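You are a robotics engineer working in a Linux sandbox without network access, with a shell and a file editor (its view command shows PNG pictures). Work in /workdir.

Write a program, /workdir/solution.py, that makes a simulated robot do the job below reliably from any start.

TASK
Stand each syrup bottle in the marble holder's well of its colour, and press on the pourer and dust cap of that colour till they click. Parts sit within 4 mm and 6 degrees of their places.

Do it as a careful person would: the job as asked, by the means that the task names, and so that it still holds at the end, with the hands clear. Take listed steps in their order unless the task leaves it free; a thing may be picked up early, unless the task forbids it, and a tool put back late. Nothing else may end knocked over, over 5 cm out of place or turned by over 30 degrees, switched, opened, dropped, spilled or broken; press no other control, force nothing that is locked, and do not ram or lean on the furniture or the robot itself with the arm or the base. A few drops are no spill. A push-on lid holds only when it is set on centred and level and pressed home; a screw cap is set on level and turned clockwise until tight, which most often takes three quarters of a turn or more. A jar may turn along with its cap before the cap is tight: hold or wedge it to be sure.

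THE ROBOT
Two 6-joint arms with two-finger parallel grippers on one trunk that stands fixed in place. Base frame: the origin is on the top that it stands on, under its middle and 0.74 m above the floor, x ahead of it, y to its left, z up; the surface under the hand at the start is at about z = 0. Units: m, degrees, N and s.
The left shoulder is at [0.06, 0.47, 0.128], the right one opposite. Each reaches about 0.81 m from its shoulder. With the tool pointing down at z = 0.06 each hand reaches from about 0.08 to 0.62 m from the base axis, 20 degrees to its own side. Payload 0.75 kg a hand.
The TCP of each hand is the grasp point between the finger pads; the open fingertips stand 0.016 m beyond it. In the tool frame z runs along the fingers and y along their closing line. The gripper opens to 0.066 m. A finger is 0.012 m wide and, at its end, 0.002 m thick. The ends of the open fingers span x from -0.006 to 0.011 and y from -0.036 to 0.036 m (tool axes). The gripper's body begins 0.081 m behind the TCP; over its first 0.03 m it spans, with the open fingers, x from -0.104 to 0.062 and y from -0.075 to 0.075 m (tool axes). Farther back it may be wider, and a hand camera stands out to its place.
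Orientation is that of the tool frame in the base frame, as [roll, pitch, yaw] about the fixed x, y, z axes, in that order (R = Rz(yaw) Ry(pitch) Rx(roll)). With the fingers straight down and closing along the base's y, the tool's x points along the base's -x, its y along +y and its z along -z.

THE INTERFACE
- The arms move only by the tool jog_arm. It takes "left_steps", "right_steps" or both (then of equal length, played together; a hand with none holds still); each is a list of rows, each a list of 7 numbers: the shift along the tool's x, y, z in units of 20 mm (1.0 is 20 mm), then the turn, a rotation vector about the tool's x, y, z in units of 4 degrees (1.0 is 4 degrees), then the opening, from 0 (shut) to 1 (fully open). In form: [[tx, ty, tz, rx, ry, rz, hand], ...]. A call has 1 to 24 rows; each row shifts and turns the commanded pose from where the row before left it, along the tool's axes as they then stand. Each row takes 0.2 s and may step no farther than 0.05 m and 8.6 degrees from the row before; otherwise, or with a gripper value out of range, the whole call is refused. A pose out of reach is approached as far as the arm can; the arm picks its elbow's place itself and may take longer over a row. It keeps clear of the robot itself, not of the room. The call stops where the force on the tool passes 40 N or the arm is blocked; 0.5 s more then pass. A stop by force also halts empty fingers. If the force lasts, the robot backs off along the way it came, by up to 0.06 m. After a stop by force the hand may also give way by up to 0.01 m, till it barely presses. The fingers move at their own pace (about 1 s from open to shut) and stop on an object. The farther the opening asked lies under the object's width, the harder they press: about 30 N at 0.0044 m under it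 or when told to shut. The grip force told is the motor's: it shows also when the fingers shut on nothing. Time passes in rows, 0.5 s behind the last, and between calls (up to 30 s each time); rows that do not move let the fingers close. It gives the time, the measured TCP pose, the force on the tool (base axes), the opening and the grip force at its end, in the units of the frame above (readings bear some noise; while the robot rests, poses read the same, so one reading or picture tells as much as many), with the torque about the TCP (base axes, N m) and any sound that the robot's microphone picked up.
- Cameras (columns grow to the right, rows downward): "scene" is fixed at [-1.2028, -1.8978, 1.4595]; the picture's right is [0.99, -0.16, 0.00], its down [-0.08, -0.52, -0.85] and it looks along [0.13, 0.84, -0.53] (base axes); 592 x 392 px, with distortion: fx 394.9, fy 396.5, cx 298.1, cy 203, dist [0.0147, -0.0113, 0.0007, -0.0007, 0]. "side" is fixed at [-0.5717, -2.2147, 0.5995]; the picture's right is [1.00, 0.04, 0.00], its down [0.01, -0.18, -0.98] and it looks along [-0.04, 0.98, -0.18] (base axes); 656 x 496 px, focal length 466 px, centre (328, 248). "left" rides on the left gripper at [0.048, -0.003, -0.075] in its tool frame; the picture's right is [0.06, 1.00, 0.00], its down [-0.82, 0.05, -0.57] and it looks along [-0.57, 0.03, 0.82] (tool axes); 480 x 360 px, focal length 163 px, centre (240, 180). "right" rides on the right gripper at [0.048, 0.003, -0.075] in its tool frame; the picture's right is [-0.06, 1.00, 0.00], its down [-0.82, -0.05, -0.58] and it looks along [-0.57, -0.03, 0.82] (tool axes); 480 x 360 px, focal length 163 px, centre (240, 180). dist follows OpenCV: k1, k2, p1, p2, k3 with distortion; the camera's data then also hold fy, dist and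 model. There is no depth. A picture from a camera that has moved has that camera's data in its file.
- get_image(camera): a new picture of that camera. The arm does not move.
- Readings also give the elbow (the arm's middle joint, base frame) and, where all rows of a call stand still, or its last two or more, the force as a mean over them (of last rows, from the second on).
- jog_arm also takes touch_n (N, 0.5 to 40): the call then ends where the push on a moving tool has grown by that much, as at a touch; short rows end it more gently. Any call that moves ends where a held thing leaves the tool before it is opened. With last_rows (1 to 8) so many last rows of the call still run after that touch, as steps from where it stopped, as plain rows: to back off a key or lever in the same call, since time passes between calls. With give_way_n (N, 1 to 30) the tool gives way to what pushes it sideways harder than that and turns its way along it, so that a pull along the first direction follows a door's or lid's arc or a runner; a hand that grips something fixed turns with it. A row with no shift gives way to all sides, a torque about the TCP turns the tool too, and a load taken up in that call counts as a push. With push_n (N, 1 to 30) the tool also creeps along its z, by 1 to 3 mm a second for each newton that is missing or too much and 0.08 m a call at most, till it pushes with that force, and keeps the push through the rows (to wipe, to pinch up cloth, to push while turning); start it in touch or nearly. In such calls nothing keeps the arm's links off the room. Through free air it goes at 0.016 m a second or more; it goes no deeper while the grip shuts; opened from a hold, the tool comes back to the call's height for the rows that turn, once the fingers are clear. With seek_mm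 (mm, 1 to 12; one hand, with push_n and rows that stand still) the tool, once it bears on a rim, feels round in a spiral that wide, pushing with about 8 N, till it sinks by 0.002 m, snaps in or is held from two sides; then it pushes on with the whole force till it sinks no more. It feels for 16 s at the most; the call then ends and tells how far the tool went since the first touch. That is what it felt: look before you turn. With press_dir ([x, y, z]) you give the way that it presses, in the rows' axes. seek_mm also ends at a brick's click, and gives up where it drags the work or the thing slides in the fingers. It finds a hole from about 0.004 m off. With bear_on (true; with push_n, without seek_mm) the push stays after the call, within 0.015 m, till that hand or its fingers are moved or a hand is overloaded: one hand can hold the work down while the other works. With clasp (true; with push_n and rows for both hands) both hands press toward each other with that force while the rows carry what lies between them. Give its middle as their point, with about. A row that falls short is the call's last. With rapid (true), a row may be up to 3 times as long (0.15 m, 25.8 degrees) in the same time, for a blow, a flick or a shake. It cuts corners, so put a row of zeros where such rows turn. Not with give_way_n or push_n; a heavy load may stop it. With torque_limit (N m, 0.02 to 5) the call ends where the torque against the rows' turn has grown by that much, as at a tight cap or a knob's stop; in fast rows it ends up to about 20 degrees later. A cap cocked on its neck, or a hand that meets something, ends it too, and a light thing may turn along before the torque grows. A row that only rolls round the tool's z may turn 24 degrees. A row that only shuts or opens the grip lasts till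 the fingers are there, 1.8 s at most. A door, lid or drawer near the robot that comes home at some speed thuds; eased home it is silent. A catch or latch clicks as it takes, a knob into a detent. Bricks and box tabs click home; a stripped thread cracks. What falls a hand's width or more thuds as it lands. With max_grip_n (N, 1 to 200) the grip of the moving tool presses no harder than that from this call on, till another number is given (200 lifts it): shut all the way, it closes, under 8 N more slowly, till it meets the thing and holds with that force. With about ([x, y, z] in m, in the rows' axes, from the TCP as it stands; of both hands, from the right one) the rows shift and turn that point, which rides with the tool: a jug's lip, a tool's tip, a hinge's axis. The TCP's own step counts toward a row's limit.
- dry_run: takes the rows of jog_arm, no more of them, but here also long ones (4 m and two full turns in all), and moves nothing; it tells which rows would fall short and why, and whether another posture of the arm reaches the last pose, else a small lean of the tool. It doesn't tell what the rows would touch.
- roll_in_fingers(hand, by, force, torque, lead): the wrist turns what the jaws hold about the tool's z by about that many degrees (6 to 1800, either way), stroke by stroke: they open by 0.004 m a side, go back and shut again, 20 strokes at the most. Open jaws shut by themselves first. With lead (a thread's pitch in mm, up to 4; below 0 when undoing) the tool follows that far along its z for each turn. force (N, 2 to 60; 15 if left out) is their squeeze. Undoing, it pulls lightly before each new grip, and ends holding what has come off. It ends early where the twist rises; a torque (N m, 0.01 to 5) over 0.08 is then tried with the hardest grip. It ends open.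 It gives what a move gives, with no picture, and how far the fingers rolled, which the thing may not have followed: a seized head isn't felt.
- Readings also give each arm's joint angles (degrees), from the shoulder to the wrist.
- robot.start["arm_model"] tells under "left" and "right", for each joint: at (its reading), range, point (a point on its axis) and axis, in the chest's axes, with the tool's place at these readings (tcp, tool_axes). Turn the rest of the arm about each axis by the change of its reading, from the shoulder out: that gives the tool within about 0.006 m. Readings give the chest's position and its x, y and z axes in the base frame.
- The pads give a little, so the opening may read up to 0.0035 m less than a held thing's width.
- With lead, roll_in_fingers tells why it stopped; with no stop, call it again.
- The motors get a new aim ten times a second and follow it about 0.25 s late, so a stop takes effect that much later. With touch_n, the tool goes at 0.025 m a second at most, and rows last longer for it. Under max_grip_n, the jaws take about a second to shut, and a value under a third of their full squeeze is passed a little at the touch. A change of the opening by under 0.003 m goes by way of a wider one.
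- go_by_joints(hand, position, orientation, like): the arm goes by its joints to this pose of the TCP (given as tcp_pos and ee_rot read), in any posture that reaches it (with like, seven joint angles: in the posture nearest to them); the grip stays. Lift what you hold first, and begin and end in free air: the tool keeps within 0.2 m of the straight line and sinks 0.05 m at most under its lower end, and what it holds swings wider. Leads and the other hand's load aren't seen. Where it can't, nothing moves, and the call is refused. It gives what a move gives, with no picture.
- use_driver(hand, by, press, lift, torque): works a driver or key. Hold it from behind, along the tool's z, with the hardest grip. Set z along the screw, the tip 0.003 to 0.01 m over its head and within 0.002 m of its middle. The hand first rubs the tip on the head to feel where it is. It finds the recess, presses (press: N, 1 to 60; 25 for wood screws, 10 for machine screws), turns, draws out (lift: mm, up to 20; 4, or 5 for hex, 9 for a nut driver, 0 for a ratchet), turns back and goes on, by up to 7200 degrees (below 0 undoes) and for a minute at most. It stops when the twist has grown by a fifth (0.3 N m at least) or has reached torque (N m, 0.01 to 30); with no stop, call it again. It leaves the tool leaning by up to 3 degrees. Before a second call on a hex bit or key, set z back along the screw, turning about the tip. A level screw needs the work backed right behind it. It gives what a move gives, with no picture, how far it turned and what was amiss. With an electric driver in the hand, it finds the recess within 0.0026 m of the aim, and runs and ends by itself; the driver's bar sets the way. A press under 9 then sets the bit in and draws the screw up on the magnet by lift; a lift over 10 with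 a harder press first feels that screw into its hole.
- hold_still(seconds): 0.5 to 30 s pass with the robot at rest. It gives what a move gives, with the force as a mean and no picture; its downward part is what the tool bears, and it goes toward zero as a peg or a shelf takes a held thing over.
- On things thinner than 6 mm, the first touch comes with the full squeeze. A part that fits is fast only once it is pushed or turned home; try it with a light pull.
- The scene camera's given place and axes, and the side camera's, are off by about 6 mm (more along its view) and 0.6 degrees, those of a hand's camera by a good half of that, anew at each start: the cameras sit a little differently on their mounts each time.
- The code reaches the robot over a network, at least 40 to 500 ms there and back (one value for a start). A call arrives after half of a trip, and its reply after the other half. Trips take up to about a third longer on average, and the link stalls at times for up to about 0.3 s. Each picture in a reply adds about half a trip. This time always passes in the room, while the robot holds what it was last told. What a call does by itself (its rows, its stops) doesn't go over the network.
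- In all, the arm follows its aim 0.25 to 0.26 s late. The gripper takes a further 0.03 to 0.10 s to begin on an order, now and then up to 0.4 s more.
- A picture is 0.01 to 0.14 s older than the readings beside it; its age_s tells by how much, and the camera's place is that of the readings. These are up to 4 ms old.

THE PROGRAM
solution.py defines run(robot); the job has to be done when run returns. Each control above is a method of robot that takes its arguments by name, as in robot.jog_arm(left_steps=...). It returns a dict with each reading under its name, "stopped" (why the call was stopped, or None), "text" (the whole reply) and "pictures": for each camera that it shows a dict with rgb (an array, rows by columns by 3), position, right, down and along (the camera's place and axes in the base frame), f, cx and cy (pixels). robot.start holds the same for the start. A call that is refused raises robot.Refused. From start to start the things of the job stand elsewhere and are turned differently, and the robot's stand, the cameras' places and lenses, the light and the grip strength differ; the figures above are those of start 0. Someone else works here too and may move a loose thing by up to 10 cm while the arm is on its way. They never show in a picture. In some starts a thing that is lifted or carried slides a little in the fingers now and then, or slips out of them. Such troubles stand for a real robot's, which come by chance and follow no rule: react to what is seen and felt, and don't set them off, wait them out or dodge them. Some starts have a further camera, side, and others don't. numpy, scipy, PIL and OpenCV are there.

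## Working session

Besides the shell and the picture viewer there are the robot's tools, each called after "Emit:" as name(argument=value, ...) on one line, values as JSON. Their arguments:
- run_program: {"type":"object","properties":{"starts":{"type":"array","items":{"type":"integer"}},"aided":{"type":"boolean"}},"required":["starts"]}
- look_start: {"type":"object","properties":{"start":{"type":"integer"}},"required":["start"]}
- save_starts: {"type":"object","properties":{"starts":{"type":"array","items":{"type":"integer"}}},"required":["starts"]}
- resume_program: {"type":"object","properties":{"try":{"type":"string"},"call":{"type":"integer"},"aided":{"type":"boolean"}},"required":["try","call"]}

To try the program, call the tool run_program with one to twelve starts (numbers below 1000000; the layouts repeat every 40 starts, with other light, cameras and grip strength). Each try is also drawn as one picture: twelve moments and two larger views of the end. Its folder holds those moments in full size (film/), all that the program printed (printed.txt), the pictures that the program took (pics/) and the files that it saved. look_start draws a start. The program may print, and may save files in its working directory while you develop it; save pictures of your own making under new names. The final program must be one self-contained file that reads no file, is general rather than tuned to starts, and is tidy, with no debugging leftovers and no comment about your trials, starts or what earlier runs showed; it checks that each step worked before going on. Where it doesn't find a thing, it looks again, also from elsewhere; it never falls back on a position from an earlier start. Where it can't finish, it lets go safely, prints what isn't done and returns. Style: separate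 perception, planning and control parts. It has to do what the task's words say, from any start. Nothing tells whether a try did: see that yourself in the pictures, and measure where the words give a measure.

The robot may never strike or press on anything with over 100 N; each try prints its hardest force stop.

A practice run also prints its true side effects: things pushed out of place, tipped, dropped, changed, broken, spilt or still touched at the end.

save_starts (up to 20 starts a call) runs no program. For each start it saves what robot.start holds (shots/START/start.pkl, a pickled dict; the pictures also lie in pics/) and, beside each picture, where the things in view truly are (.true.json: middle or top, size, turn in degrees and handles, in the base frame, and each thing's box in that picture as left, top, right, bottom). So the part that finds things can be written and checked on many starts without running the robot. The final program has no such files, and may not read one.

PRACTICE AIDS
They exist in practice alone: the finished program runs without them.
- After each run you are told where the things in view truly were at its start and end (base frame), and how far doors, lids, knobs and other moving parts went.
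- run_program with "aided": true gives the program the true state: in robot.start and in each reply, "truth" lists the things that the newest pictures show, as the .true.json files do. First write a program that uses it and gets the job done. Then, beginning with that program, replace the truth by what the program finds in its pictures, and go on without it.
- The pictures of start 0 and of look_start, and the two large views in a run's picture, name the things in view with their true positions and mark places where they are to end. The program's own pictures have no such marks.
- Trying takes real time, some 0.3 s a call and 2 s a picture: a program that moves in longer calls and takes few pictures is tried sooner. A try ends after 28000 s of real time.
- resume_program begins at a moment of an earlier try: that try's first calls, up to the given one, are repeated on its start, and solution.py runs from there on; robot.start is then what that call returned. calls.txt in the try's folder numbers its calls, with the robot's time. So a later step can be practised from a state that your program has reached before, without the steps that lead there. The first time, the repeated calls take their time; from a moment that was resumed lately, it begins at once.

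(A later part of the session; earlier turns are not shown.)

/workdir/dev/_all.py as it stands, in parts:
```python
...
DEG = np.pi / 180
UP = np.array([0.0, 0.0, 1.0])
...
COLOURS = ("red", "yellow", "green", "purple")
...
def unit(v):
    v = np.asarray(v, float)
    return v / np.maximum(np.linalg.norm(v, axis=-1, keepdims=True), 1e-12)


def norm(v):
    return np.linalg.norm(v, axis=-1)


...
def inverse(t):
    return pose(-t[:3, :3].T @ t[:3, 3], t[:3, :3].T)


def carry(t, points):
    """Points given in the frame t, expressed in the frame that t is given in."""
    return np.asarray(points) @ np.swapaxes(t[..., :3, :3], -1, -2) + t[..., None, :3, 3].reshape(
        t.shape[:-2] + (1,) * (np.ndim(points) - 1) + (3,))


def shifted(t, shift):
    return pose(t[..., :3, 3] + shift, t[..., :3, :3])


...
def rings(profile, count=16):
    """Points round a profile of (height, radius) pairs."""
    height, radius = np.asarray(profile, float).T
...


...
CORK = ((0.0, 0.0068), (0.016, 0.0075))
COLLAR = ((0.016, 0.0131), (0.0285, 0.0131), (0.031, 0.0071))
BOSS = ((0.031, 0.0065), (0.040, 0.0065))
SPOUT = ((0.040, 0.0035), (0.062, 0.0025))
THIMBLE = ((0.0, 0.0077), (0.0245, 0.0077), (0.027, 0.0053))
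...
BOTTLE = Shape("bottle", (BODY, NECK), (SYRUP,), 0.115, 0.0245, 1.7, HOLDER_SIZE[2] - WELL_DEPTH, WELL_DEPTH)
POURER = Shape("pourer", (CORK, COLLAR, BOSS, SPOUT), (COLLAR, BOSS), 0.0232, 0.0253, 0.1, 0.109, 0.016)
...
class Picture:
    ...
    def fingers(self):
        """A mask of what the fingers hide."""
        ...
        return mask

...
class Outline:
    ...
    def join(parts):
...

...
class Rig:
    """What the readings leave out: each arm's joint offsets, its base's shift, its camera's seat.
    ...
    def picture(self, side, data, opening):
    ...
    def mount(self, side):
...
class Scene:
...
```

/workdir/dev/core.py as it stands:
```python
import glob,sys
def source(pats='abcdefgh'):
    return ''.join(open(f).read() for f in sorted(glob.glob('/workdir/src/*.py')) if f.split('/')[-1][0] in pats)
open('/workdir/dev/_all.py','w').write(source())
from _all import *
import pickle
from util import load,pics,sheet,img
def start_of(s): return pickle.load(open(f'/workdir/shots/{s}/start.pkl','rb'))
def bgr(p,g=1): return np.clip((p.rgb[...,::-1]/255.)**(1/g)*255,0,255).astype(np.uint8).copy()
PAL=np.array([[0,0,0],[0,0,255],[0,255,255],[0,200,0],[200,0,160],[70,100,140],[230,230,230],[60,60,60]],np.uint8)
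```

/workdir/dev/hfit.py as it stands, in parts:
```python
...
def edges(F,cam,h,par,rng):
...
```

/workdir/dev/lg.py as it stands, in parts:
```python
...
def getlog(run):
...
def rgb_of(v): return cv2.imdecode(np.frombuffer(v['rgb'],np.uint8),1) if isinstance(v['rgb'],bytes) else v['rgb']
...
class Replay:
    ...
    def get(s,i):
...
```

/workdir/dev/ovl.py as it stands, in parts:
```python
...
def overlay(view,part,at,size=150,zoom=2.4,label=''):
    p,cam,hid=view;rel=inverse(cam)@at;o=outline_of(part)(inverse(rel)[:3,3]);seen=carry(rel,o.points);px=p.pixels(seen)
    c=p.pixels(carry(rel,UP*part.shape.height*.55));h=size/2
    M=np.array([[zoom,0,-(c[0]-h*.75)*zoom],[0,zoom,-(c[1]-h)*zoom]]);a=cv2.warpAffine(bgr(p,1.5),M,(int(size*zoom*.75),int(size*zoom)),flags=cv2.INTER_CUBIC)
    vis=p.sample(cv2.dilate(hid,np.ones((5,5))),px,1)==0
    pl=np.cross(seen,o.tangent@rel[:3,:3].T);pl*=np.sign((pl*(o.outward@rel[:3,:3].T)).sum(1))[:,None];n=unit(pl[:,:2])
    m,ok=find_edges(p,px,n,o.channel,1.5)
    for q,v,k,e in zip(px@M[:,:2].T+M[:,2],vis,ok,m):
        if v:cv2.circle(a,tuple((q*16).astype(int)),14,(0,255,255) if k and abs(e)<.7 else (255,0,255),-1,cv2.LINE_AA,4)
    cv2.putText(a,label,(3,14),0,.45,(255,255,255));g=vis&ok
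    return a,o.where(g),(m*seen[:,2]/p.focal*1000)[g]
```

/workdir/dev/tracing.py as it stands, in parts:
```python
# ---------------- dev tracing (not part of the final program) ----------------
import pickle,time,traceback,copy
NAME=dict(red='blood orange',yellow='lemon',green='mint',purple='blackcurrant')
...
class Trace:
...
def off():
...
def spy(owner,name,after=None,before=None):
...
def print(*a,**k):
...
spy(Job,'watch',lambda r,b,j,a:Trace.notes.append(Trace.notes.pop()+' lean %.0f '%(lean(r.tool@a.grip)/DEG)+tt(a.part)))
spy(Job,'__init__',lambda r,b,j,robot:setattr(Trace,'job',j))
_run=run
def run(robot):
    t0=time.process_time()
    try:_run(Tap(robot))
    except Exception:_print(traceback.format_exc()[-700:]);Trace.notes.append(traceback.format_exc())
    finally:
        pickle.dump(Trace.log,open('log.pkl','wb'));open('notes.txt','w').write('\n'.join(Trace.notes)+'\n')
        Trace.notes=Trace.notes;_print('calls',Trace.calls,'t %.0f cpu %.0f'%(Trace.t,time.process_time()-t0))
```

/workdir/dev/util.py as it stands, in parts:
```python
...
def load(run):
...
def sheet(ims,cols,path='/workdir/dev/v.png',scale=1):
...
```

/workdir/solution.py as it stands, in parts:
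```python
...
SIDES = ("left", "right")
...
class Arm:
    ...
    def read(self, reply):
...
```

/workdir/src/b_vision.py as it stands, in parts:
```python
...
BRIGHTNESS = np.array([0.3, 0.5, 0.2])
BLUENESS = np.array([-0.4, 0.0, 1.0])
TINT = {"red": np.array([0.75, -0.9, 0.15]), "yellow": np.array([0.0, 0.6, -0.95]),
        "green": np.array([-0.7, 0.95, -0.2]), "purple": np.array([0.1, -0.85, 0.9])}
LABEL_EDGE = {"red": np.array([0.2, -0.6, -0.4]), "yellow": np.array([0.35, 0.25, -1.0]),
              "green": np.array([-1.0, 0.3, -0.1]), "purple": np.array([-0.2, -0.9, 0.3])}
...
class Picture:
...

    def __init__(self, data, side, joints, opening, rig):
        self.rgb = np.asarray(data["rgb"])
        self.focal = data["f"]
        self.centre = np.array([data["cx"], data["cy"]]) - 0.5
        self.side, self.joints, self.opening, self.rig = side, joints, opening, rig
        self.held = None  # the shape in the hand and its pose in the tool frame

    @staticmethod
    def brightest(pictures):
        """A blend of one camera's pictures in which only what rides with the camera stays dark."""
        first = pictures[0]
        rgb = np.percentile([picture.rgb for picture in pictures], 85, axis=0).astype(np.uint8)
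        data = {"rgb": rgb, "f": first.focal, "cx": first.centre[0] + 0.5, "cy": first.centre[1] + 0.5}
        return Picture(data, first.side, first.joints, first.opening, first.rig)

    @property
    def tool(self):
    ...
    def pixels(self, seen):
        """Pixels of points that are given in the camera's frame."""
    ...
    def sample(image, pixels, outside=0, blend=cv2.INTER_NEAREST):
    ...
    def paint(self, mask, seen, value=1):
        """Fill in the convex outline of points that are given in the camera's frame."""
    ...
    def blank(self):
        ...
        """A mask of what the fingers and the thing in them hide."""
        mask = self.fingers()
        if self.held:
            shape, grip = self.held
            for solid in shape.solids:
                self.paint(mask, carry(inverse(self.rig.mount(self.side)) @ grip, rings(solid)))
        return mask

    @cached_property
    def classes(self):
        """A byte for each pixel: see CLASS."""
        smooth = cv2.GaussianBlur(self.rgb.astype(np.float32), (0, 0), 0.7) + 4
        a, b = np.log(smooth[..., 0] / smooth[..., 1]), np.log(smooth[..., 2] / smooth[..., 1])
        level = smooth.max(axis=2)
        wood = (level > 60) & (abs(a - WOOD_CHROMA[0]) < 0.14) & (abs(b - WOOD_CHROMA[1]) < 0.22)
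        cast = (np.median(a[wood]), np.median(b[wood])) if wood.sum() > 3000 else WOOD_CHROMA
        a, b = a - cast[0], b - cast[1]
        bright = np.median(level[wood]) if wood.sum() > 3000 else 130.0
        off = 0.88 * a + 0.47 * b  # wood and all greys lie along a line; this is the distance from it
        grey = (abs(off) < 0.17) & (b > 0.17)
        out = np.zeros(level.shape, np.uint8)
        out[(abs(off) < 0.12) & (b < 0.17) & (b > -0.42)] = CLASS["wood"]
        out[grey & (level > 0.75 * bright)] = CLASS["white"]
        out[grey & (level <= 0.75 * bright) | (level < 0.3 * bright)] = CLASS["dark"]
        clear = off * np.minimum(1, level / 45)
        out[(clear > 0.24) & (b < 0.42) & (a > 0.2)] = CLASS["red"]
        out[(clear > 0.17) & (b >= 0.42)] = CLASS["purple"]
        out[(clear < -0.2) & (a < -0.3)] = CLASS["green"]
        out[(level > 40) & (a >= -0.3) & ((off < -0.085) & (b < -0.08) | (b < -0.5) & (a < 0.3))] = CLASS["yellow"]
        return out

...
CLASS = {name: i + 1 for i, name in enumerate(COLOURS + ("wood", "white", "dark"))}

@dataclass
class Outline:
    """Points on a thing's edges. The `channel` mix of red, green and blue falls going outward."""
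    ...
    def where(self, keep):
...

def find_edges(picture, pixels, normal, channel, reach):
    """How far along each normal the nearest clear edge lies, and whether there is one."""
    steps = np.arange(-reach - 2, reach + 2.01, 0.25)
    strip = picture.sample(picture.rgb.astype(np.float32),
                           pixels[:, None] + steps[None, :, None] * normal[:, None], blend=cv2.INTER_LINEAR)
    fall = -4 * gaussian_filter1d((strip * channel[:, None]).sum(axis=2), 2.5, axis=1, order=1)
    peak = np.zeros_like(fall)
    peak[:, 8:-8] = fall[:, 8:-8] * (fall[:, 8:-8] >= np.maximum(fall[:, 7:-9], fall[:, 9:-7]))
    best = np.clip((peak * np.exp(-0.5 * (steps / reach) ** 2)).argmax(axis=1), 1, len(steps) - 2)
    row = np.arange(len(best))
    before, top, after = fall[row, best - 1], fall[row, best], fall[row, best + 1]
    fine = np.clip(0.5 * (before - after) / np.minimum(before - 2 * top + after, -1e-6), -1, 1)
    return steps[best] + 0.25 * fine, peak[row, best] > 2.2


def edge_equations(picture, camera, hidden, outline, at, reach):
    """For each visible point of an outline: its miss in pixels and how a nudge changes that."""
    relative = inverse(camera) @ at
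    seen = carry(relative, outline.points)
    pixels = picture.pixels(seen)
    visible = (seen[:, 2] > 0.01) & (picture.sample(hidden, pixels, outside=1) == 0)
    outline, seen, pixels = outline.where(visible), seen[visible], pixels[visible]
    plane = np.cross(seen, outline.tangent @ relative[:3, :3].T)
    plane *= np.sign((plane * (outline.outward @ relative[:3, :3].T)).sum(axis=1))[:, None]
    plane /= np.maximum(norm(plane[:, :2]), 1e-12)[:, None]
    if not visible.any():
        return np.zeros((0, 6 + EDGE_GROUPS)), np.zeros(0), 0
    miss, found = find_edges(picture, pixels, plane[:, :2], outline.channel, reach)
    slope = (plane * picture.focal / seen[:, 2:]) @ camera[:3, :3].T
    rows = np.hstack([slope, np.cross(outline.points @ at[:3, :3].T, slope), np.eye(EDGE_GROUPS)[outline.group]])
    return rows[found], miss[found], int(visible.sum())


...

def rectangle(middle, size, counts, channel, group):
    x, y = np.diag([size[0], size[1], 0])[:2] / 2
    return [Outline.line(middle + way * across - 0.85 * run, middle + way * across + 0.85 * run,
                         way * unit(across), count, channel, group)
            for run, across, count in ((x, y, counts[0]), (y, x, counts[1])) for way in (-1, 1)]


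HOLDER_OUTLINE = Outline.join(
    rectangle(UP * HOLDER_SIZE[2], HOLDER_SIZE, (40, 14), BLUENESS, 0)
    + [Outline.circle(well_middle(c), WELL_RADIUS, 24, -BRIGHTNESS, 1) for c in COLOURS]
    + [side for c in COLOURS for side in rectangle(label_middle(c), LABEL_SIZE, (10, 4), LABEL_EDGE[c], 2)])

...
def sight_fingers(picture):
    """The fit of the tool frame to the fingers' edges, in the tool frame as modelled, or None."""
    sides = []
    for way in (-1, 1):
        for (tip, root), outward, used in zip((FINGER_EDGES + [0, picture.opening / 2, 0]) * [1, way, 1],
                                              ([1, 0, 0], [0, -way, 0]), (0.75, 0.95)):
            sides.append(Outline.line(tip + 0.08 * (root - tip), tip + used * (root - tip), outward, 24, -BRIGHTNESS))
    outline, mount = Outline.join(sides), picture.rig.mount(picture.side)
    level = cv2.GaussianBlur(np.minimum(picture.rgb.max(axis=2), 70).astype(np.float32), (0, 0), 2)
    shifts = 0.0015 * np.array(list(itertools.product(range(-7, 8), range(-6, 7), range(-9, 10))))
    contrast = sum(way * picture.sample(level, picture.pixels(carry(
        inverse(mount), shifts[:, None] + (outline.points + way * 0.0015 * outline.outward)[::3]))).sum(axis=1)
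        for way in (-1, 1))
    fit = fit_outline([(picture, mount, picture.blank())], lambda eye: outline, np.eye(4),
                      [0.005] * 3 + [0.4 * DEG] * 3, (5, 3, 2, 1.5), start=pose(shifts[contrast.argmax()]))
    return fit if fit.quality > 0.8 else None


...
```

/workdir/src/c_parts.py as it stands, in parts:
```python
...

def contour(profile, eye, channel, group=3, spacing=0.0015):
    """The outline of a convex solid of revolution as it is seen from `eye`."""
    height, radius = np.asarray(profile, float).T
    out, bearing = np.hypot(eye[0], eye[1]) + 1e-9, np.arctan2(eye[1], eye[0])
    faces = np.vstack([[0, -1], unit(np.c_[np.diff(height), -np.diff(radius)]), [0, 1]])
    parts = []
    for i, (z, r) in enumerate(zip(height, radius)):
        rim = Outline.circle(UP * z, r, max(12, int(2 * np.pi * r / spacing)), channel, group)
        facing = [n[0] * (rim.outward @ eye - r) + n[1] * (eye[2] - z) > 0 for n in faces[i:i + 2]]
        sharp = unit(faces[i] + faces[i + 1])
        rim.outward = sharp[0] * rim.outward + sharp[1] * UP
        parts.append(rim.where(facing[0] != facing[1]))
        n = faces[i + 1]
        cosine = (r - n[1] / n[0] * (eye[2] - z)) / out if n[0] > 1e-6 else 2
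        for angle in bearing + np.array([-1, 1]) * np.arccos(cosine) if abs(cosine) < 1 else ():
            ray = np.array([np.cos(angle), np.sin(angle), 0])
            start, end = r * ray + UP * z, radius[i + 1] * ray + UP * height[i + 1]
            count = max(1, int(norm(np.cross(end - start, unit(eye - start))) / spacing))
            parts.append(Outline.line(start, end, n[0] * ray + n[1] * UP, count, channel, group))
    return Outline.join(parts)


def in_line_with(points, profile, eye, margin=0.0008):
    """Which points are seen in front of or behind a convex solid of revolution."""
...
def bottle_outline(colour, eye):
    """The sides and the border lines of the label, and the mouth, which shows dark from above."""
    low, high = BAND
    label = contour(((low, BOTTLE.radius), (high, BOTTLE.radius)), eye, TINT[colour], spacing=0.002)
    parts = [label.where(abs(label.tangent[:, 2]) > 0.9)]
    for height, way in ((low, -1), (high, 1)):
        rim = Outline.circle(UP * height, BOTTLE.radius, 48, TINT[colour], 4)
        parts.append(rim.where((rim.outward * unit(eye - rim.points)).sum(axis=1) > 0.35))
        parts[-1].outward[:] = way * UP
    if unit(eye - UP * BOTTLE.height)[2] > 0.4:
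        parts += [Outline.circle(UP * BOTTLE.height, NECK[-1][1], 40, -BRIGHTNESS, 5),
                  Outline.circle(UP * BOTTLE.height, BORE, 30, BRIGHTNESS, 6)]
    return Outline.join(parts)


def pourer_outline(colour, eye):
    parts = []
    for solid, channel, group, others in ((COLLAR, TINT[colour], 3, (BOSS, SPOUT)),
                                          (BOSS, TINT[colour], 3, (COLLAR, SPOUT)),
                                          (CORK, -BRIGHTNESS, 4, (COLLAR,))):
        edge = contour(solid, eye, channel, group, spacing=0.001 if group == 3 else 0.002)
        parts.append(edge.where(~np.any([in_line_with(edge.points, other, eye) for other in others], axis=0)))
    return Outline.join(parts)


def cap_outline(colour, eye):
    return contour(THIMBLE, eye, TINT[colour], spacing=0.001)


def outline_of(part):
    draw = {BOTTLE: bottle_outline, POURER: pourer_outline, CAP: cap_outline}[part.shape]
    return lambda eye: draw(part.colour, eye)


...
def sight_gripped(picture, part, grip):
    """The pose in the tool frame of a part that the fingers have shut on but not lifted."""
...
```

```bash
cd /workdir && python - <<'E'
s=open('/workdir/dev/tracing.py').read()
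s=s.replace("spy(Job,'__init__'","""def state(r,b,a):
    j=Trace.job;f=sys._getframe(2)
    Trace.snaps.append(dict(i=len(Trace.log)-1,side=a.side,opening=a.width,part=a.part and str(a.part),grip=a.grip,by=f.f_code.co_name,by2=f.f_back.f_code.co_name,
        about=str(f.f_locals.get('part')),poses={str(p):p.pose for p in j.scene.parts},done=[str(p) for p in j.scene.parts if p.done],errors={h:j.rig.errors[h].copy() for h in SIDES},holder=j.scene.holder,stand=j.scene.stand,leaflet=j.scene.leaflet,off=off()))
spy(Arm,'look',state)
spy(Job,'__init__'""").replace("import pickle,","import sys,pickle,")
s=s.replace("pickle.dump(Trace.log,open('log.pkl','wb'));","pickle.dump(Trace.log,open('log.pkl','wb'));pickle.dump(Trace.snaps,open('snaps.pkl','wb'));")
open('/workdir/dev/tracing.py','w').write(s)
E
cat > dev/resnap.py <<'E'
import sys,os,shutil
from lg import *
for run in sys.argv[1:]:
    src=open(f'/workdir/runs/{run}/solution.py').read().split('# ---------------- dev tracing')[0]+open('/workdir/dev/tracing.py').read()
    import types;m=types.ModuleType('m');sys.modules['m']=m;exec(compile(src,'m','exec'),m.__dict__);m._print=lambda *a,**k:None
    d=f'/tmp/rs_{run}';os.makedirs(d,exist_ok=True);os.chdir(d);L=getlog(run)
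    try:m.run(Replay(L))
    except Replay.End as e:print('diverged',e)
    shutil.copy('snaps.pkl',f'/workdir/runs/{run}/snaps.pkl') if os.access(f'/workdir/runs/{run}',os.W_OK) else shutil.copy('snaps.pkl',f'/workdir/dev/snaps_{run}.pkl')
    print(run,m.Trace.calls,len(L),flush=True);os.chdir('/tmp');shutil.rmtree(d)
E
cd dev; export OMP_NUM_THREADS=1 OPENBLAS_NUM_THREADS=1; python resnap.py 014_start{0,1,2,3,4,6} & sleep 3; python resnap.py 014_start{7,8,9,10,11,12}; wait; ls snaps* ../runs/014_start0
```

```text
014_start7 539 540
014_start0 696 697
014_start8 443 444
014_start1 488 489
014_start9 706 707
014_start2 582 583
014_start3 706 707
014_start10 422 423
014_start4 674 675
014_start11 561 562
014_start6 621 622
014_start12 598 599
../runs/014_start0:
calls.txt
film
film.png
log.pkl
notes.txt
pics
printed.txt
snaps.pkl
solution.pyls: cannot access 'snaps*': No such file or directory
```

```bash
cd /workdir/dev && cat > rs.py <<'E'
from lg import *
NAME=dict(red='blood orange',yellow='lemon',green='mint',purple='blackcurrant')
def tname(p):return NAME[p.colour]+' syrup bottle' if p.shape is BOTTLE else str(p)
def mm(v,d=1):return '('+','.join('%.*f'%(d,x*1000) for x in np.ravel(v))+')'
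def dg(v,d=1):return '('+','.join('%.*f'%(d,x/DEG) for x in np.ravel(v))+')'
class Run:
    def __init__(s,name):
        s.name=name;s.L=getlog(name);s.S=pickle.load(open(f'/workdir/runs/{name}/snaps.pkl','rb'));s.rig=Rig(Replay(s.L).start);s.rig.errors=s.S[-1]['errors'];s.off=s.S[-1]['off']
        s.by={x['i']:x for x in s.S};s.T=[];T={}
        for n,k,r in s.L:
            T=dict(T);T.update({t['name']:t for t in r.get('truth',[])});s.T.append(T)
    def scene(s,i):
        x=s.by[i];S=Scene();S.holder,S.stand,S.leaflet=x['holder'],x['stand'],x['leaflet']
        for p in S.parts:p.pose=x['poses'][str(p)];p.done=str(p) in x['done']
        return S,{str(p):p for p in S.parts}
    def pic(s,i):
        x=s.by[i];v=s.L[i][2]['pictures'][x['side']];p=s.rig.picture(x['side'],dict(v,rgb=rgb_of(v)),x['opening'])
        if x['part']:p.held=(s.scene(i)[1][x['part']].shape,x['grip'])
        return p
    def true(s,i,part):
        t=s.T[i].get(tname(part));return (None,None) if t is None else (np.array(t['centre'])+s.off,t['tilt'])
    def fresh(s,i,part): return any(t['name']==tname(part) for t in s.L[i][2].get('truth',[]))
    def episodes(s):
        out=[]
        for x in s.S:
            if x['by']=='take':out.append([x])
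            elif x['by']=='watch':out[-1].append(x)
        return out
def runs(pat): return [Run(d.split('/')[-2]) for d in sorted(glob.glob(f'/workdir/runs/{pat}/snaps.pkl'))]
E
python - <<'E'
from rs import *
for R in runs('014*'):
    for ep in R.episodes():
        part=R.scene(ep[0]['i'])[1][ep[0]['about']];V=[]
        for x in ep:
            p=R.pic(x['i']);c,tilt=R.true(x['i'],part)
            V.append(np.r_[carry(inverse(p.tool),c)*1000,x['opening']*1000,tilt,R.fresh(x['i'],part)])
        V=np.array(V)
        if np.abs(V[:,:4]-V[0,:4]).max()>(2.6):
            print(R.name[4:],ep[0]['i'],part,'fresh' if V[:,5].all() else 'STALE',*['%.0f,%.0f,%.0f w%.0f T%d |'%(*(v[:3]-V[0,:3]),v[3],v[4]) for v in V[1:7]])
E
```

```text
start0 77 red bottle fresh -1,1,0 w24 T0 | -3,1,-1 w24 T1 | -3,0,-1 w24 T1 |
start0 148 green bottle fresh 0,0,-0 w24 T0 | -4,2,-0 w24 T1 | -3,1,-1 w24 T1 | -6,3,-1 w24 T4 | -6,1,-1 w24 T1 | -6,1,-1 w24 T2 |
start0 203 purple bottle fresh -0,1,-0 w24 T1 | -2,4,2 w24 T2 | -1,3,2 w24 T2 | -1,3,1 w24 T2 |
start0 401 purple pourer fresh 0,0,-0 w26 T1 | -2,-3,1 w26 T1 | -1,-2,0 w26 T1 |
start0 443 yellow pourer fresh 0,-1,-1 w26 T1 | 0,2,1 w26 T1 | 1,3,0 w26 T1 |
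start0 516 red pourer fresh 0,-1,-0 w26 T1 | 2,1,0 w26 T1 | 3,1,1 w25 T0 |
start1 178 purple bottle fresh 0,0,1 w24 T1 | 2,-3,-1 w24 T1 | 1,-2,-1 w24 T1 | 4,-2,3 w24 T1 |
start1 315 yellow pourer fresh 1,-1,-0 w26 T0 | 0,-3,-3 w26 T1 | -0,-2,-2 w26 T1 |
start11 164 yellow bottle fresh -1,0,-0 w24 T0 | -3,1,-1 w24 T1 | -2,1,-0 w24 T1 | -2,1,-0 w24 T1 | -3,0,-1 w24 T1 |
start11 240 green bottle fresh -9,-1,7 w24 T79 | -4,-3,7 w24 T10 | -3,-4,8 w24 T8 | -3,-4,8 w24 T1 |
start11 273 green bottle fresh 0,0,0 w24 T0 | -6,-2,-3 w24 T0 | -6,-3,-3 w24 T0 | -5,-3,-4 w24 T0 | -6,-3,-2 w24 T0 |
start11 317 purple pourer fresh -0,-1,1 w25 T0 | 4,1,-1 w25 T1 | 3,0,-1 w25 T1 |
start11 351 green pourer fresh 0,0,-1 w26 T0 | 4,1,-1 w26 T0 | 4,1,-2 w25 T0 |
start11 381 yellow pourer fresh 1,0,-0 w26 T0 | 3,-1,-2 w26 T1 | 3,0,-1 w26 T1 |
start11 413 red pourer fresh 1,1,0 w25 T0 | 1,4,-2 w25 T2 | 1,4,-2 w25 T2 | 1,4,-2 w25 T2 |
start11 480 green dust cap fresh 0,-0,0 w14 T0 | 3,2,-2 w14 T0 | 2,3,-2 w14 T0 |
start11 510 yellow dust cap fresh 1,1,1 w15 T1 | -0,3,-1 w15 T1 | -0,3,-1 w15 T1 |
start11 541 red dust cap fresh 1,-1,0 w14 T0 | -3,2,0 w14 T1 | -3,1,0 w14 T0 |
start12 78 purple bottle fresh 0,-0,1 w24 T1 | 5,2,1 w24 T0 | 5,3,1 w24 T1 |
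start12 116 green bottle fresh -0,-0,0 w24 T1 | 6,2,2 w24 T0 | 6,3,1 w24 T1 |
start12 153 yellow bottle fresh -0,0,1 w24 T1 | -3,-4,-0 w24 T1 | -2,-3,0 w24 T1 |
start12 189 red bottle fresh 0,0,0 w24 T0 | 3,0,2 w24 T0 | 3,0,1 w24 T1 |
start12 223 red pourer fresh -0,0,-1 w26 T1 | -4,5,1 w26 T2 | -4,5,1 w26 T3 |
start12 259 yellow pourer fresh 1,-0,-0 w26 T1 | -8,2,3 w26 T2 | -9,1,3 w26 T2 |
start12 288 green pourer fresh -1,0,1 w25 T0 | -4,-4,5 w25 T1 | -5,-4,5 w25 T1 |
start12 324 purple pourer fresh 1,1,-0 w25 T0 | -8,5,3 w25 T1 | -8,4,3 w25 T1 |
start12 357 purple pourer fresh -0,0,-0 w25 T0 | -2,5,1 w25 T0 | -2,4,0 w25 T0 |
start12 393 red dust cap fresh 1,0,0 w15 T0 | -2,-1,1 w15 T1 | -4,-1,1 w15 T24 | -4,-2,2 w15 T24 |
start12 465 yellow dust cap fresh 1,0,1 w14 T0 | 3,3,0 w14 T0 | 2,3,-0 w14 T0 | 3,3,-0 w14 T0 |
start12 501 green dust cap fresh -0,0,-0 w14 T1 | 4,-3,-3 w14 T2 | 5,-3,-4 w14 T1 |
start12 538 purple dust cap fresh 0,-1,0 w14 T1 | -5,-2,1 w14 T0 | -5,-3,1 w14 T0 |
start12 570 purple dust cap fresh -0,-1,0 w14 T1 | -2,5,0 w14 T1 | -3,5,1 w14 T0 |
start2 78 red bottle fresh -0,-0,1 w24 T0 | -2,-2,0 w24 T1 | -3,-2,0 w24 T0 |
start2 194 green bottle fresh -1,-0,0 w25 T1 | -2,3,-1 w25 T2 | -3,3,-1 w25 T1 |
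start2 231 purple pourer fresh -1,1,-0 w25 T0 | 8,-3,3 w25 T0 | 7,-3,2 w25 T0 |
start2 263 red pourer fresh 0,0,-1 w26 T1 | 2,-4,-1 w26 T0 | 2,-4,-1 w26 T1 |
start2 308 green pourer fresh -0,-1,1 w26 T1 | 4,-7,-0 w26 T0 | 4,-7,-0 w26 T1 |
start2 342 yellow pourer fresh 0,-0,-0 w25 T0 | 6,-4,-2 w25 T0 | 5,-4,-2 w25 T0 |
start2 377 purple dust cap fresh 1,-0,1 w15 T0 | 4,4,1 w15 T0 | 5,2,1 w15 T1 | 5,4,1 w15 T0 | 5,3,2 w15 T1 | 5,3,1 w15 T1 |
start2 433 green dust cap fresh 0,-0,0 w15 T0 | 6,-1,-1 w15 T0 | 6,-1,-1 w15 T1 | 6,-0,-1 w15 T1 | 7,-1,-1 w15 T0 | 6,0,-1 w15 T0 |
start2 484 yellow dust cap fresh 1,0,1 w14 T0 | 6,-2,-2 w14 T0 | 6,-3,-2 w14 T1 |
start2 518 red dust cap fresh 0,0,1 w14 T0 | 6,0,2 w14 T0 | 6,0,2 w14 T0 |
start2 548 red dust cap fresh 1,-1,0 w14 T0 | 4,-4,-0 w14 T1 | 3,-4,-0 w14 T1 | 4,-4,-0 w14 T1 | 3,-4,0 w14 T1 |
start3 221 purple pourer fresh 0,1,0 w25 T0 | 4,1,3 w25 T0 | 4,1,2 w25 T14 |
start3 318 red pourer fresh -1,-0,0 w26 T0 | 3,-0,3 w26 T1 | 3,-1,3 w26 T2 |
start3 390 purple dust cap fresh 1,-0,0 w14 T1 | 3,2,0 w14 T1 | 3,1,0 w14 T1 | 4,1,0 w14 T1 |
start3 422 green dust cap fresh 0,-0,1 w14 T1 | 2,3,0 w14 T1 | 2,2,0 w14 T1 |
start3 453 yellow dust cap fresh 0,1,1 w14 T0 | 0,4,2 w14 T1 | 0,3,2 w14 T1 |
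start3 488 red dust cap fresh -0,0,0 w15 T1 | 2,1,2 w14 T1 | 1,0,3 w14 T19 |
start4 121 green bottle fresh -0,0,0 w24 T1 | -0,3,-2 w24 T1 | 0,2,-1 w24 T0 |
start4 272 purple pourer fresh -0,0,0 w25 T0 | 1,3,-1 w25 T2 | 1,2,-0 w25 T1 |
start4 344 green pourer fresh -0,0,0 w25 T0 | -0,3,-1 w25 T1 | -0,3,-1 w25 T0 |
start4 382 yellow dust cap fresh 0,-0,1 w15 T0 | 1,3,0 w15 T1 | 0,2,1 w15 T0 | 1,2,1 w15 T0 |
start4 494 purple dust cap fresh 0,-1,0 w14 T0 | 1,3,1 w14 T1 | 1,2,0 w14 T1 |
start4 592 red dust cap fresh 1,1,0 w15 T0 | 2,3,1 w15 T22 | 0,3,1 w15 T23 | 0,2,-0 w15 T22 | -0,1,0 w15 T23 |
start6 153 purple bottle fresh 7,-2,30 w0 T0 |
start6 324 purple pourer fresh -1,0,-0 w26 T0 | -3,0,1 w26 T1 | -2,1,1 w26 T2 | -2,1,1 w26 T14 |
start6 402 red pourer fresh -0,-1,-0 w26 T0 | -0,-1,-3 w26 T0 | 1,-0,-2 w26 T1 |
start7 180 purple bottle fresh -0,0,1 w24 T1 | -2,1,-2 w24 T1 | -1,1,-2 w24 T3 | -3,2,-1 w24 T5 | -4,2,-1 w24 T2 | -6,2,-0 w24 T5 |
start8 245 green pourer fresh 0,0,1 w25 T1 | 2,0,3 w25 T1 | 2,1,3 w25 T6 |
start8 276 red pourer fresh -0,1,0 w25 T1 | 1,1,3 w25 T1 | 3,1,2 w25 T2 |
start8 304 yellow pourer fresh -0,-0,-0 w25 T1 | 3,-1,1 w25 T1 | 3,-1,1 w25 T1 | 3,-1,1 w25 T1 |
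start8 366 red dust cap fresh 1,0,0 w15 T1 | 2,1,2 w15 T0 | 3,1,3 w15 T0 |
start8 427 purple dust cap fresh -0,-0,0 w14 T0 | 1,-1,4 w14 T1 | 1,-1,4 w14 T2 |
start9 77 yellow bottle fresh -1,1,1 w24 T1 | -2,2,1 w24 T1 | -1,3,7 w24 T1 | -1,2,8 w24 T1 |
start9 110 red bottle fresh 1,0,0 w25 T1 | 4,2,2 w25 T1 | 3,1,1 w25 T0 |
start9 178 purple bottle fresh -0,1,-0 w25 T1 | -1,4,1 w25 T0 | 0,3,1 w25 T0 |
start9 212 yellow pourer fresh -0,1,-0 w26 T1 | 4,-0,2 w26 T1 | 4,-1,1 w26 T1 |
start9 255 purple pourer fresh 1,0,-0 w25 T1 | 3,1,1 w25 T1 | 2,1,0 w25 T1 |
start9 291 red pourer fresh -1,-1,0 w25 T1 | 2,4,2 w25 T2 | 2,3,2 w25 T22 | -0,2,0 w25 T35 | -1,1,0 w25 T35 |
start9 606 purple dust cap fresh 0,0,1 w15 T1 | 3,1,2 w15 T1 | 3,1,2 w14 T0 |
start9 650 green dust cap fresh 0,-0,2 w14 T0 | 3,3,4 w14 T1 | 3,1,3 w14 T1 |
start9 687 yellow dust cap fresh 1,0,1 w14 T1 | 3,2,2 w14 T0 | 3,1,3 w14 T0 |
```

```bash
cd /workdir/dev && python - <<'E'
from rs import *
from ovl import overlay
out=[]
for name,i0 in (('014_start0',241),('014_start3',488),('014_start9',291),('014_start2',377),('014_start4',592)):
    R=Run(name);ep=[e for e in R.episodes() if e[0]['i']==i0][0];part=R.scene(i0)[1][ep[0]['about']];g=ep[1]['grip']
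    for x in ep[:4]:
        p=R.pic(x['i']);a,_,_=overlay((p,p.rig.mount(p.side),p.fingers()),part,g,size=90,zoom=3.6,label='%s %d'%(name[4:],x['i']));out.append(a)
sheet(out,8,scale=.8)
E
```

```text
Traceback (most recent call last):
  File "<stdin>", line 5, in <module>
IndexError: list index out of range
```

View /workdir/dev/v.png

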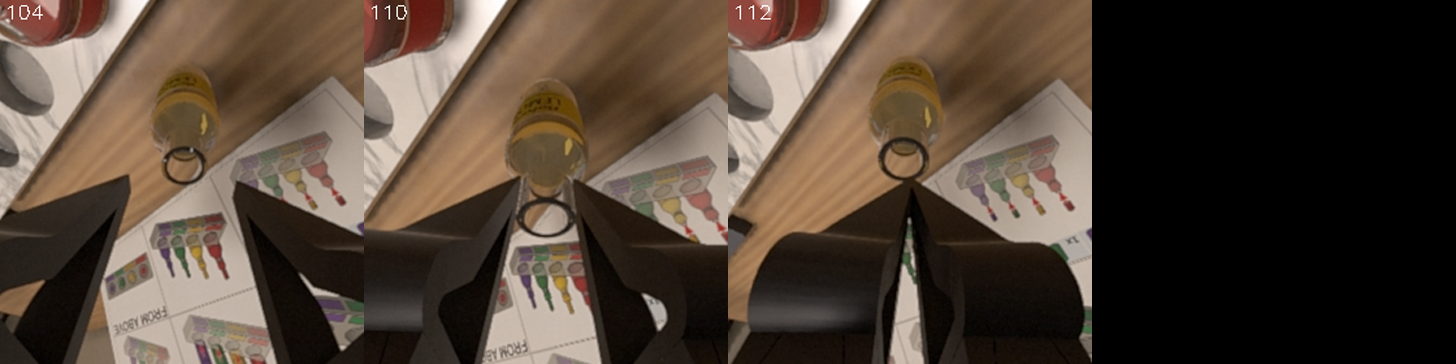

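```bash
cd /workdir/dev && python - <<'E'
from rs import *
from ovl import overlay
out=[]
for name,i0 in (('014_start0',242),('014_start3',488),('014_start9',291),('014_start2',377),('014_start4',592),('014_start6',324)):
    R=Run(name);ep=min(R.episodes(),key=lambda e:abs(e[0]['i']-i0));part=R.scene(ep[0]['i'])[1][ep[0]['about']];g=ep[1]['grip']
    for x in ep[:4]:
        p=R.pic(x['i']);a,_,_=overlay((p,p.rig.mount(p.side),p.fingers()),part,g,size=90,zoom=3.6,label='%s %d'%(name[4:],x['i']));out.append(a)
sheet(out,8,scale=.8)
E
```

```text
(no output)
```

View /workdir/dev/v.png

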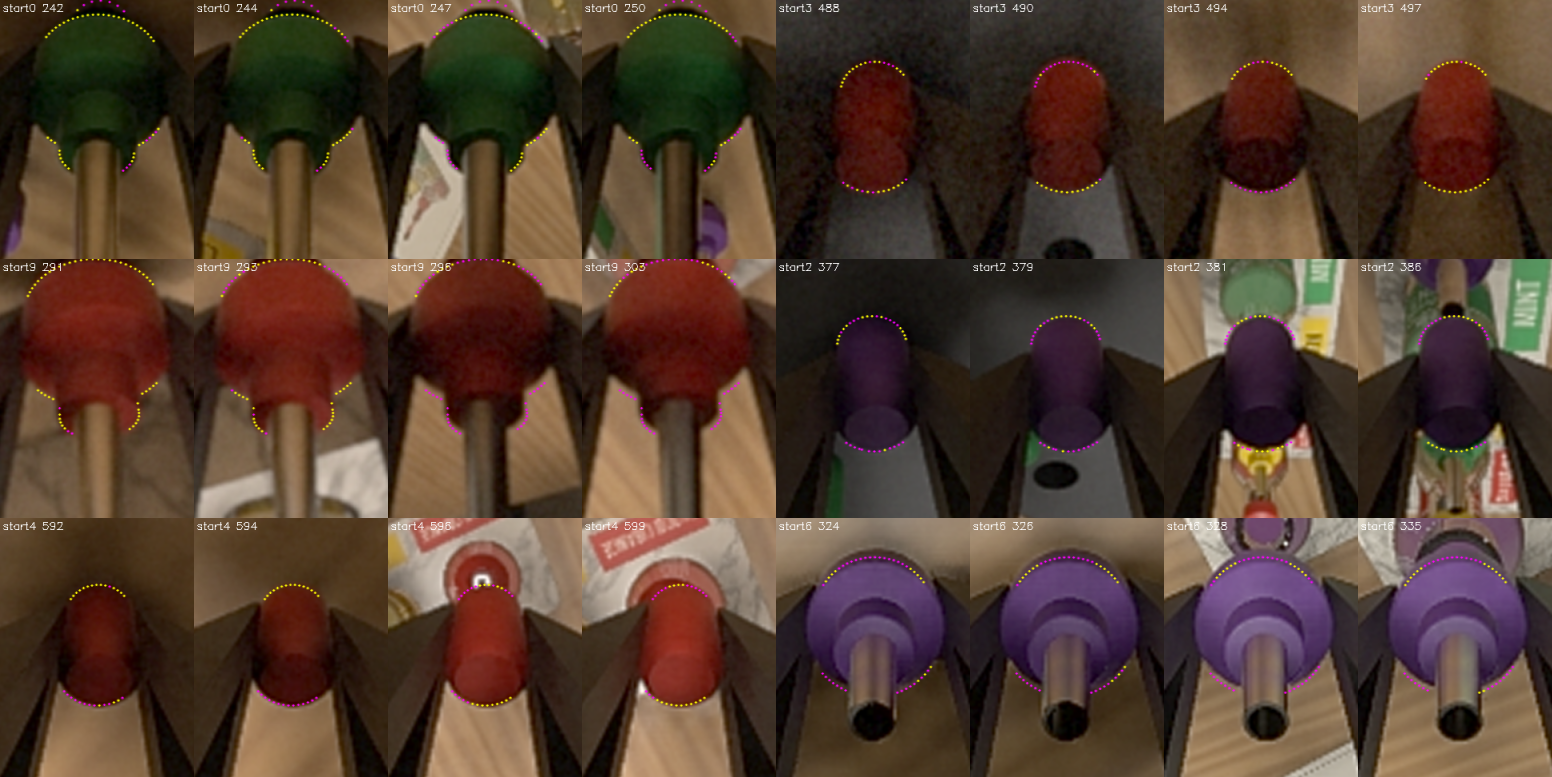

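```bash
cd /workdir && python - <<'E'
def sub(p,a,b):
    p='/workdir/src/'+p;s=open(p).read();assert s.count(a)==1,(p,a,s.count(a));open(p,'w').write(s.replace(a,b))
s=open('src/b_vision.py').read()
a=s.index('def find_edges');b=s.index('def edge_equations')
sub('b_vision.py',s[a:b],'''def edge_strength(strip, outline):
    """How much each step along each normal looks like the outline's edge; a step is a quarter pixel."""
    slope = -4 * gaussian_filter1d(strip, 2.5, axis=1, order=1)
    fall = (slope * outline.channel[:, None]).sum(axis=2)
    change = norm(slope) / np.sqrt(gaussian_filter1d(norm(strip), 4, axis=1) / 100 + 0.05)
    hue = gaussian_filter1d((unit(strip + 4) * outline.channel[:, None]).sum(axis=2), 3, axis=1)
    tinted = np.pad(np.clip((hue - HUE_RANGE[0]) / np.ptp(HUE_RANGE), 0, 1), ((0, 0), (7, 7)), mode="edge")
    border = gaussian_filter1d(tinted[:, :-14] * (1 - 0.75 * tinted[:, 14:]), 2, axis=1)
    kind = outline.kind[:, None]
    return np.where(kind == FALLING, fall, change), np.select([kind == TINTED, kind == PLAIN], [border, 0.5], 1.0)


def find_edges(picture, pixels, normal, outline, reach):
    """How far along each normal the nearest clear edge lies, and whether there is one."""
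    steps = np.arange(-reach - 3, reach + 3.01, 0.25)
    strip = picture.sample(picture.floats, pixels[:, None] + steps[None, :, None] * normal[:, None], blend=cv2.INTER_LINEAR)
    level, trust = edge_strength(strip, outline)
    peak = np.zeros_like(level)
    peak[:, 12:-12] = (level * trust)[:, 12:-12] * (level[:, 12:-12] >= np.maximum(level[:, 11:-13], level[:, 13:-11]))
    best = np.clip((peak * np.exp(-0.5 * (steps / reach) ** 2)).argmax(axis=1), 1, len(steps) - 2)
    row = np.arange(len(best))
    before, top, after = level[row, best - 1], level[row, best], level[row, best + 1]
    fine = np.clip(0.5 * (before - after) / np.minimum(before - 2 * top + after, -1e-6), -1, 1)
    return steps[best] + 0.25 * fine, peak[row, best] > 2.2


''')
sub('b_vision.py','plane[:, :2], outline.channel, reach)','plane[:, :2], outline, reach)')
sub('b_vision.py','''    @cached_property
    def classes(self):''','''    @cached_property
    def floats(self):
        return self.rgb.astype(np.float32)

    @cached_property
    def classes(self):''')
sub('b_vision.py','cv2.GaussianBlur(self.rgb.astype(np.float32), (0, 0), 0.7)','cv2.GaussianBlur(self.floats, (0, 0), 0.7)')
s=open('src/b_vision.py').read()
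a=s.index('@dataclass\nclass Outline');b=s.index('    @staticmethod\n    def join')
sub('b_vision.py',s[a:b],'''FALLING, TINTED, PLAIN = range(3)


@dataclass
class Edge:
    """What an edge looks like, and the group of edges that it shares its bias with.

    At a FALLING edge the `channel` mix of red, green and blue falls going outward; a TINTED
    edge is any change with that hue on its inside; a PLAIN edge is any change at all.
    """
    channel: np.ndarray
    group: int = 0
    kind: int = FALLING


@dataclass
class Outline:
    """Points on a thing's edges."""
    points: np.ndarray
    tangent: np.ndarray
    outward: np.ndarray
    channel: np.ndarray
    group: np.ndarray
    kind: np.ndarray

    @staticmethod
    def of(points, tangent, outward, edge):
        shape = np.shape(points)
        return Outline(*(np.broadcast_to(v, shape) for v in (points, tangent, outward, edge.channel)),
                       np.full(shape[0], edge.group), np.full(shape[0], edge.kind))

    @staticmethod
    def line(start, end, outward, count, edge):
        share = (np.arange(count)[:, None] + 0.5) / count
        start, end = np.asarray(start, float), np.asarray(end, float)
        return Outline.of(start + share * (end - start), unit(end - start), outward, edge)

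    @staticmethod
    def circle(centre, radius, count, edge):
        angle = np.arange(count) * 2 * np.pi / count
        outward = np.stack([np.cos(angle), np.sin(angle), 0 * angle], axis=1)
        return Outline.of(centre + radius * outward, np.cross(UP, outward), outward, edge)

''')
sub('b_vision.py','def rectangle(middle, size, counts, channel, group):','def rectangle(middle, size, counts, edge):')
sub('b_vision.py','way * unit(across), count, channel, group)','way * unit(across), count, edge)')
sub('b_vision.py','(40, 14), BLUENESS, 0)','(40, 14), Edge(BLUENESS))')
sub('b_vision.py','24, -BRIGHTNESS, 1)','24, Edge(-BRIGHTNESS, 1))')
sub('b_vision.py','(10, 4), LABEL_EDGE[c], 2)','(10, 4), Edge(LABEL_EDGE[c], 2))')
sub('b_vision.py','outward, 24, -BRIGHTNESS))','outward, 24, Edge(-BRIGHTNESS)))')
sub('b_vision.py','LABEL_EDGE = {','''HUE = {"red": np.array([0.6, -1.1, -0.1]), "yellow": np.array([0.0, 1.0, -1.5]),
       "green": np.array([-0.5, 1.0, -0.2]), "purple": np.array([0.3, -1.0, 1.1])}
HUE_RANGE = (0.1, 0.3)  # a colour's direction times HUE: below this it lacks the hue, above this it has it
LABEL_EDGE = {''')
sub('c_parts.py','def contour(profile, eye, channel, group=3, spacing=0.0015):','def contour(profile, eye, edge, spacing):')
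sub('c_parts.py','int(2 * np.pi * r / spacing)), channel, group)','int(2 * np.pi * r / spacing)), edge)')
sub('c_parts.py','count, channel, group))','count, edge))')
sub('c_parts.py','eye, TINT[colour], spacing=0.002)','eye, Edge(TINT[colour], 3), 0.002)')
sub('c_parts.py','48, TINT[colour], 4)','48, Edge(TINT[colour], 4))')
sub('c_parts.py','40, -BRIGHTNESS, 5)','40, Edge(-BRIGHTNESS, 5))')
sub('c_parts.py','30, BRIGHTNESS, 6)','30, Edge(BRIGHTNESS, 6))')
s=open('src/c_parts.py').read()
a=s.index('def pourer_outline');b=s.index('def outline_of')
sub('c_parts.py',s[a:b],'''def pourer_outline(colour, eye):
    plastic, parts = Edge(HUE[colour], 3, TINTED), []
    for solid, edge, spacing, others in ((COLLAR, plastic, 0.001, (BOSS, SPOUT)), (BOSS, plastic, 0.001, (COLLAR, SPOUT)),
                                         (CORK, Edge(-BRIGHTNESS, 4), 0.002, (COLLAR,))):
        line = contour(solid, eye, edge, spacing)
        parts.append(line.where(~np.any([in_line_with(line.points, other, eye) for other in others], axis=0)))
    spout = contour(SPOUT, eye, Edge(BRIGHTNESS, 5, PLAIN), 0.001)
    return Outline.join(parts + [spout.where(spout.points[:, 2] > SPOUT[0][0] + 0.002)])


def cap_outline(colour, eye):
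    return contour(THIMBLE, eye, Edge(HUE[colour], 3, TINTED), 0.001)


''')
s=open('dev/ovl.py').read().replace('o.channel,1.5','o,1.5');open('dev/ovl.py','w').write(s)
E
cd dev; cat > hue.py <<'E'
from rs import *
D={c:[] for c in COLOURS};W=[];G=[];K=[]
for R in runs('014*'):
    for ep in R.episodes():
        part=R.scene(ep[0]['i'])[1][ep[0]['about']]
        if part.shape is BOTTLE or len(ep)<2:continue
        for x in ep[:4]:
            p=R.pic(x['i']);m=p.blank();p.paint(m,carry(inverse(p.rig.mount(p.side))@ep[1]['grip'],rings(part.shape.tinted[0])));m&=1-p.fingers()
            if part.shape is POURER:p.paint(m,carry(inverse(p.rig.mount(p.side))@ep[1]['grip'],rings(SPOUT)),0)
            m=cv2.erode(m,np.ones((5,5)));u=unit(cv2.GaussianBlur(p.floats,(0,0),.7)+4);D[part.colour].append(u[m>0][::5])
            for A,k in((W,'wood'),(G,'white'),(K,'dark')):A.append(u[p.classes==CLASS[k]][::200])
D={c:np.vstack(v) for c,v in D.items()};D.update(wood=np.vstack(W),white=np.vstack(G),dark=np.vstack(K));pickle.dump(D,open('hue.pkl','wb'))
for c in COLOURS:print(c,np.median(D[c],0),*['%s %s'%(k,np.percentile(v@HUE[c],[3,50,97]).round(2)) for k,v in D.items() if k==c or k not in COLOURS],'others',[np.median(D[k]@HUE[c]).round(2) for k in COLOURS if k!=c])
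E
python hue.py
```

```text
red [0.97 0.21 0.15] red [0.17 0.33 0.41] wood [-0.23 -0.17 -0.12] white [-0.33 -0.29 -0.21] dark [-0.32 -0.22 -0.07] others [np.float64(-0.12), np.float64(-0.68), np.float64(-0.02)]
yellow [0.83 0.55 0.09] yellow [0.23 0.42 0.49] wood [-0.05  0.04  0.12] white [-0.23 -0.16 -0.05] dark [-0.26 -0.08  0.1 ] others [np.float64(-0.01), np.float64(0.34), np.float64(-0.63)]
green [0.44 0.83 0.33] green [0.37 0.54 0.66] wood [0.06 0.09 0.12] white [0.1  0.15 0.18] dark [0.01 0.11 0.17] others [np.float64(-0.3), np.float64(0.12), np.float64(-0.14)]
purple [0.68 0.33 0.64] purple [0.39 0.58 0.71] wood [0.01 0.06 0.11] white [0.1  0.16 0.2 ] dark [0.02 0.13 0.23] others [np.float64(0.24), np.float64(-0.2), np.float64(-0.34)]
```

```bash
cd /workdir && cat > dev/sub.py <<'E'
def sub(p,a,b):
    p='/workdir/src/'+p;s=open(p).read();assert s.count(a)==1,(p,a,s.count(a));open(p,'w').write(s.replace(a,b))
def between(p,a,b,new):
    p='/workdir/src/'+p;s=open(p).read();assert s.count(a)==1,(p,a,s.count(a));i=s.index(a);j=s.index(b,i) if b else len(s);open(p,'w').write(s[:i]+new+s[j:])
E
cd dev; python - <<'E'
from sub import *
between('b_vision.py','HUE = {','LABEL_EDGE','''HUE = {"red": np.array([0.8, -1.0, -0.05]), "yellow": np.array([0.3, 0.65, -1.6]),
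       "green": np.array([-0.55, 0.95, -0.25]), "purple": np.array([0.25, -1.05, 1.05])}
HUE_RANGE = (0.15, 0.33)  # a colour's direction times HUE: below this it lacks the hue, above this it has it
''')
E
python - <<'E'
from rs import *
from ovl import overlay
out=[]
for name,i0 in (('014_start0',242),('014_start3',488),('014_start9',291),('014_start2',377),('014_start4',592),('014_start6',324)):
    R=Run(name);ep=min(R.episodes(),key=lambda e:abs(e[0]['i']-i0));part=R.scene(ep[0]['i'])[1][ep[0]['about']]
    g=inverse(R.pic(ep[0]['i']).tool)@ep[0]['poses'][str(part)];g=sight_gripped(R.pic(ep[0]['i']),part,shifted(g,-carry(g,UP*part.shape.hold)*[0,1,0]))
    for x in ep[:4]:
        p=R.pic(x['i']);a,_,_=overlay((p,p.rig.mount(p.side),p.fingers()),part,g,size=130,zoom=2.5,label='%s %d'%(name[4:],x['i']));out.append(a)
sheet(out,8,scale=.8)
E
```

```text
(no output)
```

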